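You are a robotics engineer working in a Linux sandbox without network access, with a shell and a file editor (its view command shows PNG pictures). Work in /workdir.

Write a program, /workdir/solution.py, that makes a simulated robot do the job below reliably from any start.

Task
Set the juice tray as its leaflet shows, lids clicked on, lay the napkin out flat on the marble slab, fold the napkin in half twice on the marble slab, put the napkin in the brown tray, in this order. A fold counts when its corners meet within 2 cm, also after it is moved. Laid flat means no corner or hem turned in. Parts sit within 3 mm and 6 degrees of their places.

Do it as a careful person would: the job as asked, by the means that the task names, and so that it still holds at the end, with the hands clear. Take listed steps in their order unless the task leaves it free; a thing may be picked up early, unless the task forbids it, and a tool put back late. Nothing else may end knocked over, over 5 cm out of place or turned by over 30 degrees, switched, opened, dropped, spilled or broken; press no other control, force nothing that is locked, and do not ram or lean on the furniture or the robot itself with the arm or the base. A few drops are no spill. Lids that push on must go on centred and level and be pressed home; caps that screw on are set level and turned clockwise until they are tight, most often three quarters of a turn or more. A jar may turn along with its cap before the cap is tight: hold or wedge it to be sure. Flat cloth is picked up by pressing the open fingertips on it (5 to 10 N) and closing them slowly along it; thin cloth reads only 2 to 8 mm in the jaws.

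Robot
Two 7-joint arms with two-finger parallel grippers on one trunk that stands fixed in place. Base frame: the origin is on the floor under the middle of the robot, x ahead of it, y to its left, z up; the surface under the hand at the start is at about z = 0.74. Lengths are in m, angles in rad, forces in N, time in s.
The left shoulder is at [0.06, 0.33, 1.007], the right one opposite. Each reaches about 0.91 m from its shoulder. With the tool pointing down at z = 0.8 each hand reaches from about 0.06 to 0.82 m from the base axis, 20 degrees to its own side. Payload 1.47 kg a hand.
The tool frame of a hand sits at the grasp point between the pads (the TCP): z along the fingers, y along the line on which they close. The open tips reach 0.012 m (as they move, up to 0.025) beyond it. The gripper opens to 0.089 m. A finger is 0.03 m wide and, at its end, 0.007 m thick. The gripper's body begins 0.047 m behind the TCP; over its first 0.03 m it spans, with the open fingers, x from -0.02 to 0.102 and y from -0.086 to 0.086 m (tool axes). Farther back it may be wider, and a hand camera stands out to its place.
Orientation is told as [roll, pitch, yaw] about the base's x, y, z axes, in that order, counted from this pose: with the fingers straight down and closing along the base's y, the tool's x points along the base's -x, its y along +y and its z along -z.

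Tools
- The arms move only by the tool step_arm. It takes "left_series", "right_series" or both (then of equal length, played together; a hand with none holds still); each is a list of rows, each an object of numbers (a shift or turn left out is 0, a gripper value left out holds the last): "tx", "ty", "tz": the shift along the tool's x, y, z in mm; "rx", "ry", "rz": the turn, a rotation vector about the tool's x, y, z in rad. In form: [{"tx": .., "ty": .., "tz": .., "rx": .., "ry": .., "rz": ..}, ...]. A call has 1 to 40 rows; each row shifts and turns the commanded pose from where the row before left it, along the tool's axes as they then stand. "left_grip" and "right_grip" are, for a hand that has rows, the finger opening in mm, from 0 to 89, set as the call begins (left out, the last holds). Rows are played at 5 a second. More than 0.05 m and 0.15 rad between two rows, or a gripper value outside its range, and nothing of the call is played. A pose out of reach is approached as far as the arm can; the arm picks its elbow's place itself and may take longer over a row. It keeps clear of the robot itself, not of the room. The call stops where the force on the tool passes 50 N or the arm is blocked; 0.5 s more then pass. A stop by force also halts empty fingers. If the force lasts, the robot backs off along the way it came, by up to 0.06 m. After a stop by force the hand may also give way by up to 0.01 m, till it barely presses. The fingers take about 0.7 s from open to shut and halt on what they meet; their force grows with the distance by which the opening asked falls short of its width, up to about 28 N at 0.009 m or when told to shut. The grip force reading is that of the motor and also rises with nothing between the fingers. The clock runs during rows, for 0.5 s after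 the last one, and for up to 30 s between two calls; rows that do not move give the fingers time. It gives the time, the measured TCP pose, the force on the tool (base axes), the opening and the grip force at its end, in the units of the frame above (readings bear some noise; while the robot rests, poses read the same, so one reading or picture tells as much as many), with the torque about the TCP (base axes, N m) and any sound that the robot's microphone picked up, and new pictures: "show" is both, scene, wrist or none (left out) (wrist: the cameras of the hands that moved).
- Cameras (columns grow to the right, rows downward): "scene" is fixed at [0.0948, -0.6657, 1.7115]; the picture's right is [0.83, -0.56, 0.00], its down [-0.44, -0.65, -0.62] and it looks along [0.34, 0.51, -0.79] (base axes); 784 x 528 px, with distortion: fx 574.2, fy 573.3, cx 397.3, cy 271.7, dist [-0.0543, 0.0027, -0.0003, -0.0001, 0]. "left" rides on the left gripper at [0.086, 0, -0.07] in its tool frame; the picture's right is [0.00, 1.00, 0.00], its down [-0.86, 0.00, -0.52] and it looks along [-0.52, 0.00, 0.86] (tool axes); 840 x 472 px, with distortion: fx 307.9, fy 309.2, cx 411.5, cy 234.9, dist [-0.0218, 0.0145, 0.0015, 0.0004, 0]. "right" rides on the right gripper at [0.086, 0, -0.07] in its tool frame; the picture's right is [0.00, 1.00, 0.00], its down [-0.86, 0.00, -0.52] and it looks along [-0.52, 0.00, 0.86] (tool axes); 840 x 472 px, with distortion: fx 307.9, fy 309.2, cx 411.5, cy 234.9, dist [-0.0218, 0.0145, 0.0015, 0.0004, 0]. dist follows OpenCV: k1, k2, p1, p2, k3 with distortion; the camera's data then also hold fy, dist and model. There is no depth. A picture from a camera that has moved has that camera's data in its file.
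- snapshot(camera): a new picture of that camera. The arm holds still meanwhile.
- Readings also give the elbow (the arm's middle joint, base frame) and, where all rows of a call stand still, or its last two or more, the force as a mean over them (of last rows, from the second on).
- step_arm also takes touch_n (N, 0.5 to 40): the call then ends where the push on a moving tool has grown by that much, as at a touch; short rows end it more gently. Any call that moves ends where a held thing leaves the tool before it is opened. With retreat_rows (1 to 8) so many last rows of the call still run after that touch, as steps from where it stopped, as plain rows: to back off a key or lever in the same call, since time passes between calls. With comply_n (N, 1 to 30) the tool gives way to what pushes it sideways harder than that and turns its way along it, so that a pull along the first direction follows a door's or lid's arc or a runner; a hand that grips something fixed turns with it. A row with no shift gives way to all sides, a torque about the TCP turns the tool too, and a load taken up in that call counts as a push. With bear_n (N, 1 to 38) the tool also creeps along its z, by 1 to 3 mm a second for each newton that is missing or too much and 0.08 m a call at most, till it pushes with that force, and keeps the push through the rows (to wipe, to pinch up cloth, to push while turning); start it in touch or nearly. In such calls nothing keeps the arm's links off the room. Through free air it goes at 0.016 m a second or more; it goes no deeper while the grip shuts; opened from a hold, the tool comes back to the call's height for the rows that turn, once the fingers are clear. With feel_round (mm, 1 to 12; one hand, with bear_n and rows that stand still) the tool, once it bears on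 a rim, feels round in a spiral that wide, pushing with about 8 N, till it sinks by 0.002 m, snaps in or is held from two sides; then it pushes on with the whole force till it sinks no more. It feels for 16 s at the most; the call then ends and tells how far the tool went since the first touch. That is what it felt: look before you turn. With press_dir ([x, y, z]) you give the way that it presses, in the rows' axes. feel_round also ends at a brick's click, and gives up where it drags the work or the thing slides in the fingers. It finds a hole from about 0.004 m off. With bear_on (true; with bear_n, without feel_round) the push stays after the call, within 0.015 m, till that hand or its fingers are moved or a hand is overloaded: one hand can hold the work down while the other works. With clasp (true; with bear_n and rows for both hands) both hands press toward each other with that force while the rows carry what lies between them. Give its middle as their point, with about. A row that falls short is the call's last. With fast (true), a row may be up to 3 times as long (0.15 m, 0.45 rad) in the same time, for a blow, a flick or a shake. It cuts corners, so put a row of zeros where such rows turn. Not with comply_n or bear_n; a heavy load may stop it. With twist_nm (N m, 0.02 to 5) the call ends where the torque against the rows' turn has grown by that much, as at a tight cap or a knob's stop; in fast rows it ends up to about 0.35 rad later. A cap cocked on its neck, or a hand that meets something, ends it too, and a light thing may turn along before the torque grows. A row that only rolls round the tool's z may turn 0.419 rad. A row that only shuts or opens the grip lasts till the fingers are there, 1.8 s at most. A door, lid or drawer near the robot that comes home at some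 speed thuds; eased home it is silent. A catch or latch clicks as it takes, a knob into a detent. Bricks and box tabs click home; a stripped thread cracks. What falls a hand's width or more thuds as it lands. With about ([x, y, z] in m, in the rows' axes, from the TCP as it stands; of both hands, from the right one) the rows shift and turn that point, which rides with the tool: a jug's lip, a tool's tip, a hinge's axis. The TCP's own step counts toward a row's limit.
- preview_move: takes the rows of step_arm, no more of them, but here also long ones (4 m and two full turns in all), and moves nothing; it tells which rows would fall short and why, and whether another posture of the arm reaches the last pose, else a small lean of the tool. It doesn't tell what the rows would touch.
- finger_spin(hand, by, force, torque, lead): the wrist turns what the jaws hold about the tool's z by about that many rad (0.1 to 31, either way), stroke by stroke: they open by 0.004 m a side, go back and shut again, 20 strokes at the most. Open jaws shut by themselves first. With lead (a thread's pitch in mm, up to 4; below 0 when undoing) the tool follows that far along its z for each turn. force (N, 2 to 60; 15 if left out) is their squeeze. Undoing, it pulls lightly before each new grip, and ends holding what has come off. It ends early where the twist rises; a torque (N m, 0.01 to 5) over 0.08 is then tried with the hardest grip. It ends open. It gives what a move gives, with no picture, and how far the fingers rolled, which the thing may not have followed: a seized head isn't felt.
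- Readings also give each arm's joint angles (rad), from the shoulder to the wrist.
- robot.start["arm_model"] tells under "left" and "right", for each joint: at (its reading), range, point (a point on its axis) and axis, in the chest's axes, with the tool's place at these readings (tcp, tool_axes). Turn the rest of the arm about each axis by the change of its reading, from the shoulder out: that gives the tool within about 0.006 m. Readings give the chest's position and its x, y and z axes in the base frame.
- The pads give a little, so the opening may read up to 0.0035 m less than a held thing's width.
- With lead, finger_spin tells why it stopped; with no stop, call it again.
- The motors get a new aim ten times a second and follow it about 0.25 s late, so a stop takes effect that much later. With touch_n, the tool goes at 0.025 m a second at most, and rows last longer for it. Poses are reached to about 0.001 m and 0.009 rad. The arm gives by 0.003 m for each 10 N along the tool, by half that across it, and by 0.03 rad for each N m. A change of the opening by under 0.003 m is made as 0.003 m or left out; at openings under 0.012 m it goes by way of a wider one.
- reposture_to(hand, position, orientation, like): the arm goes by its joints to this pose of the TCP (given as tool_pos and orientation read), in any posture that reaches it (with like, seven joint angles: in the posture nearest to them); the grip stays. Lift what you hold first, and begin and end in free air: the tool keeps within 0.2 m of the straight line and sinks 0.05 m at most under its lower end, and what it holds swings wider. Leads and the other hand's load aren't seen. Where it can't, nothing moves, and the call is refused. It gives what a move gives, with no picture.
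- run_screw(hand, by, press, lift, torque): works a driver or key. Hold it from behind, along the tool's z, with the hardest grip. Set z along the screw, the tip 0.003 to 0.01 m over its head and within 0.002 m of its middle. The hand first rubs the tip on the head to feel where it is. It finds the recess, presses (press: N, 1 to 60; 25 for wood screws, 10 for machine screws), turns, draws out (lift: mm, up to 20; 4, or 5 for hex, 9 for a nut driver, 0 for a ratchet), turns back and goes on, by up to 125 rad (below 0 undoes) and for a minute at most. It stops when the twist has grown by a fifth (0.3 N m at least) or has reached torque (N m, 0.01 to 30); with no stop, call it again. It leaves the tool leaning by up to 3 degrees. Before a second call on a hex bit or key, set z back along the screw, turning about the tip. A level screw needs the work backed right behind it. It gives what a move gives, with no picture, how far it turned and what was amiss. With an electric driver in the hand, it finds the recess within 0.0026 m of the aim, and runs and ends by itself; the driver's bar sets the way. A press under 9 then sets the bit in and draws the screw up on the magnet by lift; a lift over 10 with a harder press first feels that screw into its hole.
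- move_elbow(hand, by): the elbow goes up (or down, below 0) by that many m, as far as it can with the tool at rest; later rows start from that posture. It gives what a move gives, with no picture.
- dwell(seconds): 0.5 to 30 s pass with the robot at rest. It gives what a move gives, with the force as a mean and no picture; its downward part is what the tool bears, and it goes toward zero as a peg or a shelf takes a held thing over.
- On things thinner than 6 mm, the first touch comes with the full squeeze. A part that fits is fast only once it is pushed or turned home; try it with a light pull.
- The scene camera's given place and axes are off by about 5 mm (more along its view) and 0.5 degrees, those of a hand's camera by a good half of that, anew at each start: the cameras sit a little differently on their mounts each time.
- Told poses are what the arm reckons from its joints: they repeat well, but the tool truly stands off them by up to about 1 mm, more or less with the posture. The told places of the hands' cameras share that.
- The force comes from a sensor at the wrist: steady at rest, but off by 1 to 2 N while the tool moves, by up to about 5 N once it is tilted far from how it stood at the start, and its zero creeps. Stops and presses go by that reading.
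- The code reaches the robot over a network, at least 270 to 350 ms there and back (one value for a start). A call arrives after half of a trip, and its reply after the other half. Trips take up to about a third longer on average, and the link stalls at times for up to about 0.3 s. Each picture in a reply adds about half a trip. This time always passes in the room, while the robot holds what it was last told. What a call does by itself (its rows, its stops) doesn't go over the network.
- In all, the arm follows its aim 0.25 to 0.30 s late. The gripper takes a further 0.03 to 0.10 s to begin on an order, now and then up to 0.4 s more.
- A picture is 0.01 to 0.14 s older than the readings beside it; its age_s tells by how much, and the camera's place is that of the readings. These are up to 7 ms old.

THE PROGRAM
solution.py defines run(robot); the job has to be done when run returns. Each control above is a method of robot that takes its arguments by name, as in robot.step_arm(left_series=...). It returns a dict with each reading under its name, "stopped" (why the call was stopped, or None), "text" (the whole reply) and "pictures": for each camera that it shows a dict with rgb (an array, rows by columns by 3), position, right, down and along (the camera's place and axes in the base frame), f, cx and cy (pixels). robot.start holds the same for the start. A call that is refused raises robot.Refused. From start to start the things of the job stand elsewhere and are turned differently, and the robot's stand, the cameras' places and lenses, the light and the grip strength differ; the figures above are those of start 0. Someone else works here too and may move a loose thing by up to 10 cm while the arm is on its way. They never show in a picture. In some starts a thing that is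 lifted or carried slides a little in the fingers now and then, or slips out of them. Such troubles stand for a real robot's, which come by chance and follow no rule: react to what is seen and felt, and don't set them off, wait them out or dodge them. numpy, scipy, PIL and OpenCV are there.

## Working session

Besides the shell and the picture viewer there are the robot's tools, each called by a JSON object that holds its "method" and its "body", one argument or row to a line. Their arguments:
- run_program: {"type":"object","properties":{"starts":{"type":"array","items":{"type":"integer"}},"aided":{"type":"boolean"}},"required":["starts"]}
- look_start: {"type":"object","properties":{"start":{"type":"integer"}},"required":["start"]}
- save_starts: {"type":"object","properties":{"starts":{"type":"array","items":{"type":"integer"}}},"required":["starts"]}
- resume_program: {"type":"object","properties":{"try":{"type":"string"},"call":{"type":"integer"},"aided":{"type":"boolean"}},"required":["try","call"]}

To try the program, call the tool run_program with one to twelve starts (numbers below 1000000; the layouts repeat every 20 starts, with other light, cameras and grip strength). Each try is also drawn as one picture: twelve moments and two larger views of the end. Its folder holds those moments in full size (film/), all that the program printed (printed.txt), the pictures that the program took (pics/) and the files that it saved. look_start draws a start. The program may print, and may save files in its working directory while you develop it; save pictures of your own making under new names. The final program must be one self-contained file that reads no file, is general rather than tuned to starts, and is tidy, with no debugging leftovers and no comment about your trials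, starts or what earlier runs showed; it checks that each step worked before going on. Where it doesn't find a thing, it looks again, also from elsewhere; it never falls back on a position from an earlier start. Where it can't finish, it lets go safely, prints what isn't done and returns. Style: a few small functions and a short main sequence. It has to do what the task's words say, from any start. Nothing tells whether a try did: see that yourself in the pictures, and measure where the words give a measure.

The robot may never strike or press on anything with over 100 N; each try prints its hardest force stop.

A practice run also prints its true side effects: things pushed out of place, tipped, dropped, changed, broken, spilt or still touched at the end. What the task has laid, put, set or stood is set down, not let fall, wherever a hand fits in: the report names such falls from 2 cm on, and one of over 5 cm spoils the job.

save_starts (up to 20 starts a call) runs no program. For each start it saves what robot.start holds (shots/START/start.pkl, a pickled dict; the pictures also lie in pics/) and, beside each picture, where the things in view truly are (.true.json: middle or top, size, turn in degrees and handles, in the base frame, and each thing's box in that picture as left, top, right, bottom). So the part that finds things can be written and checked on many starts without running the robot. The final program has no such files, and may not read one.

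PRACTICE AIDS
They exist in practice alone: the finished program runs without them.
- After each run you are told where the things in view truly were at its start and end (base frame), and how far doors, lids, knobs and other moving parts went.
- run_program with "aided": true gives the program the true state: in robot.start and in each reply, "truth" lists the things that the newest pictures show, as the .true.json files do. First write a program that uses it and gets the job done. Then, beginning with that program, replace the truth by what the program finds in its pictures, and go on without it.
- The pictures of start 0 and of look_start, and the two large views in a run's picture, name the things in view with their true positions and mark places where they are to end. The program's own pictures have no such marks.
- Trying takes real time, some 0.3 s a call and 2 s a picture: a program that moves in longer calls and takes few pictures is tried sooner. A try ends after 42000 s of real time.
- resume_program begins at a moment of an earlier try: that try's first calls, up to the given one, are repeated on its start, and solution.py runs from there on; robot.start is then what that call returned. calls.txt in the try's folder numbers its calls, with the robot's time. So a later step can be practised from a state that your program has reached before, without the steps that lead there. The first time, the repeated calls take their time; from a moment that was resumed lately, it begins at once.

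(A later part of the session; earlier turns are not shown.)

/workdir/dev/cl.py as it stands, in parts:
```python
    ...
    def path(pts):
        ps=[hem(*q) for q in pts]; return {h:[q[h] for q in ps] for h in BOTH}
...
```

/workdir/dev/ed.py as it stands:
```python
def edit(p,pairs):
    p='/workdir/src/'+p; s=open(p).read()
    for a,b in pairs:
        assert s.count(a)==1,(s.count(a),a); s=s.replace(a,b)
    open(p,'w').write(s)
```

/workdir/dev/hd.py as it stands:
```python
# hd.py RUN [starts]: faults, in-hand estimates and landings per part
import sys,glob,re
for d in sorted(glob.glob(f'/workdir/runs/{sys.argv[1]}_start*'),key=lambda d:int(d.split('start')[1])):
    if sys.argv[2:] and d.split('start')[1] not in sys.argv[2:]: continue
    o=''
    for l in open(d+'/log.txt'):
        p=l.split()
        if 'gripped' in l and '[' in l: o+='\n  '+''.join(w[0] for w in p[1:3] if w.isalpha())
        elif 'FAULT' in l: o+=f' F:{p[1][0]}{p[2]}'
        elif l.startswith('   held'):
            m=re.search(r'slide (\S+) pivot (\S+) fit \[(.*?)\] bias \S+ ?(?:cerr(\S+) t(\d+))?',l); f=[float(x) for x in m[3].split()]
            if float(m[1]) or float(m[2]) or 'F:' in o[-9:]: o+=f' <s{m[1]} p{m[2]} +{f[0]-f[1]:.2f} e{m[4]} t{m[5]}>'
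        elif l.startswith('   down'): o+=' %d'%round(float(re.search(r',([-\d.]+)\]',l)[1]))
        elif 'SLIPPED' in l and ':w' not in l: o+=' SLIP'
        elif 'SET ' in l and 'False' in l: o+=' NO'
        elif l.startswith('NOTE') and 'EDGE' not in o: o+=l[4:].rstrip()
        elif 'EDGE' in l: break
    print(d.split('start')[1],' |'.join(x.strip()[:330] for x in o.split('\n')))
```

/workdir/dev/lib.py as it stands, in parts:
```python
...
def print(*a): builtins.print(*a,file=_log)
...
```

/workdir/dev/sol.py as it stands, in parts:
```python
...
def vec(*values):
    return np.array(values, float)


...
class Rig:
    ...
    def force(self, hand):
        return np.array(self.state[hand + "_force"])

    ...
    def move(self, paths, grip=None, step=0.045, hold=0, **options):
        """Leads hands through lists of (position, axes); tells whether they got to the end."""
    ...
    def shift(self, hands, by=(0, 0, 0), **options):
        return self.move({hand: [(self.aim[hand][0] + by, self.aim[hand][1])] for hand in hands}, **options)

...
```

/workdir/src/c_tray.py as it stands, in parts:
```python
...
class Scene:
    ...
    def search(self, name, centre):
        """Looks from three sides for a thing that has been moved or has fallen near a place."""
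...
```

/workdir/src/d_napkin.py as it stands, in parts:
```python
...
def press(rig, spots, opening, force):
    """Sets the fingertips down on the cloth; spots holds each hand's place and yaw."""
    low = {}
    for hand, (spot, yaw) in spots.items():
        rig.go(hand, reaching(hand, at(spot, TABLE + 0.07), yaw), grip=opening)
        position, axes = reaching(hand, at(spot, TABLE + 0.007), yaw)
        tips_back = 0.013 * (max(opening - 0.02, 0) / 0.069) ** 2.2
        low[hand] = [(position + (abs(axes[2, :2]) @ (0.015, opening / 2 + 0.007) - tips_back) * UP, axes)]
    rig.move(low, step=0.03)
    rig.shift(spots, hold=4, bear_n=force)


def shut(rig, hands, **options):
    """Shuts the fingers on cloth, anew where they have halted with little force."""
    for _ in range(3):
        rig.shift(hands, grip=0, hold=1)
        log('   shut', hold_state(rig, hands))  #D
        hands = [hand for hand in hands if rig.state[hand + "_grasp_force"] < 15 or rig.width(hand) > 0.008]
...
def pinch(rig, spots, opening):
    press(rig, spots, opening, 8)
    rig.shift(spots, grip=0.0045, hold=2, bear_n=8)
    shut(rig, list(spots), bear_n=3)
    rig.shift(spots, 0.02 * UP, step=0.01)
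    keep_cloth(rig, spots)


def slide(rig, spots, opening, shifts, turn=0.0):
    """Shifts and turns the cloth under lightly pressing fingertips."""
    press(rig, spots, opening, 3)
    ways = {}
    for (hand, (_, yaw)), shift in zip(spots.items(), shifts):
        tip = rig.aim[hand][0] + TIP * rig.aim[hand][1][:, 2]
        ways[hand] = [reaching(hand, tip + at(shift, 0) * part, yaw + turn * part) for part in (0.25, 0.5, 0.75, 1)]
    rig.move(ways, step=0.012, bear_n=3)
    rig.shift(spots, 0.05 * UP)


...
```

```bash
cd /workdir && sed -n '1,98p' src/hooks.py | cut -c1-200
```

```text
# dev hooks, pasted before the sources in a dev build
import sys; sys.path.insert(0,'/workdir/dev')
import time, os, pickle, builtins, traceback
np.set_printoptions(precision=3,suppress=True,linewidth=200,legacy='1.25')
_log=None
def log(*a):
    global _log
    if _log is None: _log=open('log.txt','a',buffering=1)
    builtins.print(*a,file=_log)
def mm(v,d=0):
    if v is None: return 'None'
    v=np.round(np.array(v,float)*1000,d)
    return str((v.astype(int) if d==0 else v).tolist()).replace(' ','')
def variant(t):
    k=0
    while True:
        try: os.mkdir(f'/tmp/var_{t}_{k}'); log('VARIANT',k); return k
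        except FileExistsError: k+=1
SPY=None
class Spy:
    def __init__(s,robot):
        s.r=robot; s.start=robot.start; s.Refused=robot.Refused; s.n=0; s.t0=time.time(); s.truth={}; s.keep(robot.start); s.tag=''; s.last=robot.start; s.np=0; s.all=open('calls.log','a',buffering=1)
    def keep(s,st):
        if st.get('truth'):
            for n in {t['name'] for t in st['truth']}: s.truth[n]=[t for t in st['truth'] if t['name']==n]
    def __getattr__(s,name):
        f=getattr(s.r,name)
        def call(**kw):
            try: st=f(**kw)
            except s.Refused as e: log('REFUSED',name,str(e)[:200]); raise
            s.n+=1; s.keep(st)
            if name!='snapshot': s.last=st
            if name=='snapshot':
                s.np+=1; p=st['pictures'][kw['camera']]; fn=f"p{s.np:03d}_{kw['camera'][0]}_{s.tag}"
                pickle.dump({**p,'rgb':cv2.imencode('.jpg',p['rgb'][...,::-1],[1,97])[1],'truth':st.get('truth'),'keys':list(st),'tool':(lambda q:(q[kw['camera']+'_tool_pos'],q[kw['camera']+'_orientat
                builtins.print(f'[{s.n}] pic',fn,file=s.all)
            elif 'time' in st:
                hs=[h for h in ('left','right') if h+'_series' in kw or kw.get('hand')==h]
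                o=f"[{s.n}] t={st['time']:.0f} "+(name+' ' if name!='step_arm' else '')+' '.join(f"{k}={v}" for k,v in kw.items() if not k.endswith('_series') and not k.endswith('_grip') and k not in(
                for h in hs:
                    j=st[h+'_joint angles']
                    o+=f" |{h[0]} {mm(st[h+'_tool_pos'])} F{np.round(st[h+'_force'],1).tolist()} w{st[h+'_grip_width']*1000:.1f} g{st[h+'_grasp_force']:.0f}"+(f" FLIP{np.round(j,1).tolist()}" if j[5]<
                ex={k:v for k,v in st.items() if k not in ('text','truth','pictures','time','stopped') and not k.startswith(('left_','right_','chest','left joints','right joints','stopped in'))}
                o+=f" {(st['stopped'] or '')[:130]} {str(ex)[:160] if ex else ''} W{time.time()-s.t0:.0f}"
                builtins.print(o,file=s.all)
                ex.pop('stops so far',0)
                if (ex and ex!={'heard':'snap'}) or (st['stopped'] and 'touch_n' not in kw): log(o)
            return st
        return call
def spy_on(robot):
    global SPY
    SPY=Spy(robot); return SPY
def tag(t):
    if SPY: SPY.tag=t.replace(' ','')
_N={'shaker':'white spice shaker','orange cup':'orange juice cup','green cup':'green juice cup','orange lid':'orange cup lid','green lid':'green cup lid','first straw':'steel straw','second straw':'st
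def _t(name,near):
    ts=SPY.truth.get(_N.get(name,name),[]) if SPY else []
    if not ts: return None
    return ts[0] if near is None else min(ts,key=lambda t:np.linalg.norm(np.array(t['centre'][:2])-near[:2]))
def err(name,base):
    t=_t(name,base); return '' if t is None or base is None else 'err'+mm(base[:2]-t['centre'][:2])
def truth(name,near=None):
    t=_t(name,near); return '' if t is None else f"true{mm(t.get('centre',t.get('top')))} t{t.get('tilt','')}"
OFFSET={}
def offset(name): return OFFSET.pop(name,0)
def hold_state(rig,hs): return ' '.join(f"{h[0]}:w{rig.width(h)*1000:.1f},g{rig.state[h+'_grasp_force']:.0f}" for h in hs)
def tskew(c):
    c=c[:,:2]; m=c-c.mean(0); c=c[[int(np.argmax(m@w)) for w in((1,-1),(-1,-1),(-1,1),(1,1))]]
    return f'D{(apart(c[3],c[1])-apart(c[0],c[2]))*1000:.0f}'
def nap():
    t=SPY.truth.get('napkin') if SPY else None
    if not t: return ''
    c=np.array(t[0]['own_corners']); d=lambda i,j:np.linalg.norm(c[i]-c[j])
    g=sorted([d(0,1),d(1,2),d(2,3),d(3,0),d(0,2),d(1,3)])
    return f"open {t[0]['lies_open']} top {mm(t[0]['top_z']-0.74)} "+(f"gaps {mm(g[:2])}" if g[1]<0.06 and g[5]>0.15 else f"gap {mm(g[5])}" if g[5]<=0.15 else tskew(c))
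def show(s): log(f'  [{SPY.n}] SHEET p{SPY.np}',SPY.tag,'mid',mm(s.middle),'size',mm(s.size),'ang',round(s.angle,2),'area',round(s.share,3),"sides",mm(s.sides()),'|',nap(),f'd{s.skew()*1000:.0f}' if s
V={'rounds':12,'depth':0.032,'open':0.038,'shake':1,'release':1}
def in_truth(h):
    p,ax=h.rig.pose('right'); t=_t(h.name,p)
    if t is None: return ''
    b,a=h.in_tool(h.seating); c=b+h.kind.height/2*a
    return f"cerr{mm(c-(np.array(t['centre'])-p)@ax)} t{t.get('tilt')}"
FAULTS={}
def inject(rig,h,pose):
    """dev faults: FAULTS[name]=[(leg, kind, size)]"""
    h.leg=getattr(h,'leg',-1)+1; f=FAULTS.get(h.name)
    if not f or f[0][0]!=h.leg: return
    _,k,v=f.pop(0); log('   FAULT',k,v); w=rig.width('right'); p,ax=rig.aim['right']
    if k=='fall':
        q=p+v[0]*(pose[0]-p); rig.go('right',(q,ax@turned(v[0]*turn_between(ax,pose[1]))),step=0.025); q,a2=rig.aim['right']
        rig.go('right',(q+0.02*UP,frame(yaw_and_lean(a2)[0],v[1]*towards(bearing('right',q)+v[2])))); rig.shift(['right'],grip=w+0.025,hold=3); rig.shift(['right'],0.04*UP); rig.go('right',(q+0.06*UP,
    if k=='drop':
        rig.go('right',(p+v*(pose[0]-p),ax@turned(v*turn_between(ax,pose[1]))),step=0.025); rig.shift(['right'],grip=w+0.02,hold=1); rig.shift(['right'],0.03*UP); rig.shift(['right'],grip=0,hold=2); r
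    rig.shift(['right'],grip=w+0.008,hold=1)
    if k=='slide': rig.shift(['right'],v*UP)
    if k=='pitch': a2=ax@turned((0,v,0)); rig.move({'right':[(p+(ax-a2)[:,2]*PADS,a2)]})
    rig.shift(['right'],grip=0,hold=2); rig.shift(['right'],0.01*UP)
    if k=='pitch': rig.move({'right':[(p+0.015*UP,ax)]})
```

```bash
cd /workdir && cat > dev/pz.py <<'EOF'
import re,glob,sys,numpy as np
rows=[]
for d in sorted(sum((glob.glob(f'/workdir/runs/{r}_start*') for r in sys.argv[1:]),[])):
    try: L=open(d+'/calls.log').read().split('\n')
    except FileNotFoundError: continue
    P=lambda l:{m[1]:(eval(m[2]),eval(m[3]),float(m[4])) for m in re.finditer(r'\|([lr]) (\[[^\]]*\]) F(\[[^\]]*\]) w([\d.]+)',l)}
    for i,l in enumerate(L):
        m=re.search(r'bear_n=([\d.]+)',l)
        if not m or 'bear_n' in L[i-1] or 'feel' in l: continue
        a,b=P(L[i-1]),P(l)
        j=i
        while 'bear_n' in L[j+1] and P(L[j+1]).keys()==b.keys() and all(np.abs(np.subtract(P(L[j+1])[h][0][:2],b[h][0][:2])).max()<3 and abs(P(L[j+1])[h][2]-b[h][2])<2 for h in b) and j<i+6: j+=1
        for h in b:
            if h not in a or b[h][0][2]>785: continue
            z=[P(L[k])[h] for k in (i-2,i-3) if h in P(L[k])]
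            if not z: continue
            c=P(L[j+1]).get(h)
            rows.append((d[-9:],h,float(m[1]),round(b[h][2]),z[0][1][2],a[h][1][2],b[h][1][2],a[h][0][2],b[h][0][2],c[1][2] if c else np.nan,c[0][2] if c else np.nan))
import collections
G=collections.defaultdict(list)
for r in rows: G[(r[1],round(r[2]),min((20,38,75,85),key=lambda w:abs(w-r[3])))].append(r[4:])
for k,v in sorted(G.items()):
    v=np.array(v,float); q=lambda x:np.round(np.nanpercentile(x,[0,10,50,90,100]),1).tolist()
    print(k,len(v),'zero',q(v[:,0]),'low',q(v[:,1]-v[:,0]),'pressed',q(v[:,2]-v[:,0]),'dz',q(v[:,4]-v[:,3]),'next',q(v[:,5]-v[:,0]),'dz2',q(v[:,6]-v[:,4]),'slope',round(np.polyfit(v[:,0],v[:,2],1)[0],2) if len(v)>5 else '')
EOF
python dev/pz.py 066 068
```

```text
('l', 3, 20) 54 zero [-0.8, -0.4, 0.2, 3.1, 8.8] low [-0.4, -0.3, 0.0, 0.3, 0.6] pressed [-4.9, -0.5, 2.0, 4.8, 12.9] dz [-6.0, -5.0, -5.0, -1.3, 1.0] next [-4.6, -0.6, 2.8, 3.6, 5.0] dz2 [-3.0, -1.0, 0.0, 0.0, 2.0] slope 0.09
('l', 3, 75) 71 zero [-0.9, -0.3, 0.6, 1.1, 1.3] low [-0.5, -0.3, 0.0, 0.3, 0.6] pressed [-0.3, -0.1, 1.2, 4.0, 5.8] dz [-6.0, -5.0, -3.0, -2.0, -1.0] next [-0.3, -0.1, 1.4, 3.2, 4.0] dz2 [-3.0, -2.0, -1.0, 0.0, 1.0] slope -1.93
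('l', 3, 85) 2 zero [-0.3, -0.2, 0.2, 0.5, 0.6] low [-0.4, -0.3, 0.0, 0.3, 0.4] pressed [1.1, 1.4, 2.6, 3.7, 4.0] dz [-5.0, -4.7, -3.5, -2.3, -2.0] next [2.3, 2.4, 2.7, 3.0, 3.1] dz2 [-2.0, -1.8, -1.0, -0.2, 0.0] slope 
('l', 8, 38) 38 zero [-0.9, -0.5, 0.2, 0.7, 1.1] low [-1.0, -0.4, 0.0, 0.5, 0.8] pressed [6.4, 6.7, 8.0, 9.2, 9.9] dz [-6.0, -6.0, -5.0, -4.0, -4.0] next [5.7, 6.8, 8.0, 9.4, 10.9] dz2 [0.0, 0.0, 0.0, 1.0, 1.0] slope 0.01
('r', 3, 20) 51 zero [-0.8, -0.6, 0.0, 0.6, 8.2] low [-0.6, -0.2, 0.0, 0.4, 0.7] pressed [-4.4, 0.9, 3.1, 4.6, 5.9] dz [-7.0, -6.0, -5.0, -3.0, 0.0] next [-5.2, 2.0, 3.3, 4.1, 4.6] dz2 [-1.0, 0.0, 0.0, 1.0, 3.0] slope 0.12
('r', 8, 38) 36 zero [-1.0, -0.8, 0.0, 0.3, 0.8] low [-0.4, -0.2, 0.1, 0.6, 0.8] pressed [7.7, 8.1, 8.8, 9.6, 10.5] dz [-7.0, -6.0, -5.0, -4.5, -3.0] next [7.1, 7.4, 8.2, 9.3, 9.7] dz2 [0.0, 0.0, 0.0, 1.0, 1.0] slope 0.1
```

```bash
cd /workdir && cat >> dev/pz.py <<'EOF'
for r in rows:
    if abs(r[4])>2 or r[6]-r[4]>r[2]+3.5: print(r)
EOF
python dev/pz.py 066 068 | tail -n +7
```

```text
('_start100', 'l', 3.0, 8, 7.5, 7.9, 3.9, 767, 768, 3.8, 768)
('_start102', 'l', 3.0, 8, 8.1, 8.0, 4.2, 767, 767, 3.8, 767)
('_start103', 'r', 3.0, 8, 7.9, 8.0, 4.8, 767, 767, 3.4, 766)
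('6_start93', 'l', 3.0, 10, 8.8, 8.8, 3.9, 767, 767, 4.2, 768)
('6_start93', 'l', 3.0, 7, 3.9, 4.2, 4.4, 768, 767, 2.7, 767)
('6_start94', 'r', 3.0, 7, 6.9, 6.9, 4.3, 767, 767, 4.2, 767)
('6_start95', 'l', 3.0, 8, 7.6, 7.6, 4.8, 766, 766, 4.9, 766)
('6_start95', 'l', 3.0, 6, 4.8, 4.9, 4.1, 766, 766, 3.4, 766)
('6_start98', 'l', 3.0, 20, -0.5, -0.6, 6.8, 771, 767, 4.2, 767)
('6_start99', 'l', 3.0, 21, -0.4, -0.4, 12.5, 772, 767, 3.0, 767)
('_start117', 'r', 3.0, 8, 8.2, 8.0, 3.8, 766, 766, 3.0, 766)
```

```bash
cd /workdir && cat > /tmp/e1.py <<'EOF'
import sys; sys.path.insert(0,'/workdir/dev')
from ed import edit
edit('/workdir/src/d_napkin.py',[
('''    """Sets the fingertips down on the cloth; spots holds each hand's place and yaw."""
''','''    """Sets the fingertips down on the cloth till they bear, and gives that reading; spots holds places and yaws."""
'''),
('''    rig.move(low, step=0.03)
    rig.shift(spots, hold=4, bear_n=force)
''','''    rig.move(low, step=0.03)
    idle = vec(*(rig.force(hand)[2] for hand in spots))
    reading = force + float(np.clip(idle.mean(), 0, 2))
    for _ in range(6):
        rig.shift(spots, hold=4, bear_n=reading)
        if min([rig.force(hand)[2] for hand in spots] - idle) > force / 2:
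            break
    return reading
'''),
('''    press(rig, spots, opening, 8)
    rig.shift(spots, grip=0.0045, hold=2, bear_n=8)
''','''    rig.shift(spots, grip=0.0045, hold=2, bear_n=press(rig, spots, opening, 8))
'''),
('''    press(rig, spots, opening, 3)
    ways = {}
''','''    force, ways = press(rig, spots, opening, 3), {}
'''),
('''    rig.move(ways, step=0.012, bear_n=3)
''','''    rig.move(ways, step=0.012, bear_n=force)
'''),
])
EOF
python /tmp/e1.py; python dev/hd.py 068 116 120 121 | cut -c1-260
```

```text
116  |s F:f(0.52, SLIP NO any 0.87 [576,-209,761] tilt 90 true[576,-208,761] t90 fallen grip [0,4,6] w 36 lean 0 lost any 0.85 [575,-208,761] tilt 91 true[576,-207,761] t90 fallen grip [1,2,6] w 36 lean 0 lost any 0.85 [575,-209,760] tilt 90 true[576,-208,761]
120  |s 0 |oc F:f(0.4, SLIP NO any 0.85 [403,-157,766] tilt 88 true[403,-157,765] t87 fallen grip [2,1,4] w 52 lean 0 put swing 1.4 [0,0,-14] [0.3 0.1 0.8] [317,-280,1149] [ 0.1  0.9  0.3  1.7  1.3  1.2 -2.5] |oc <s2.1 p0.0 +0.29 e[0,1,1] t0> 0 |gc 0 |ol 1 |gl
121  |s 0 |oc 0 |gc <s-0.7 p0.0 +0.10 e[0,0,0] t0> 0 |ol 1 |gl F:f(0.41, SLIP NO any 0.76 [381,-190,758] tilt 143 true[381,-190,758] t142 fallen grip [2,3,31] w 0 lean 0 lost any 0.75 [387,-188,757] tilt 142 true[387,-189,758] t142 fallen grip [0,-1,1] w 57 leTraceback (most recent call last):
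  File "/tmp/e1.py", line 3, in <module>
    edit('/workdir/src/d_napkin.py',[
    ~~~~^^^^^^^^^^^^^^^^^^^^^^^^^^^^^
    ('''    """Sets the fingertips down on the cloth; spots holds each hand's place and yaw."""
    ^^^^^^^^^^^^^^^^^^^^^^^^^^^^^^^^^^^^^^^^^^^^^^^^^^^^^^^^^^^^^^^^^^^^^^^^^^^^^^^^^^^^^^^^^^^
    ...<23 lines>...
    '''),
    ^^^^^
    ])
    ^^
  File "/workdir/dev/ed.py", line 2, in edit
    p='/workdir/src/'+p; s=open(p).read()
                           ~~~~^^^
FileNotFoundError: [Errno 2] No such file or directory: '/workdir/src//workdir/src/d_napkin.py'
```

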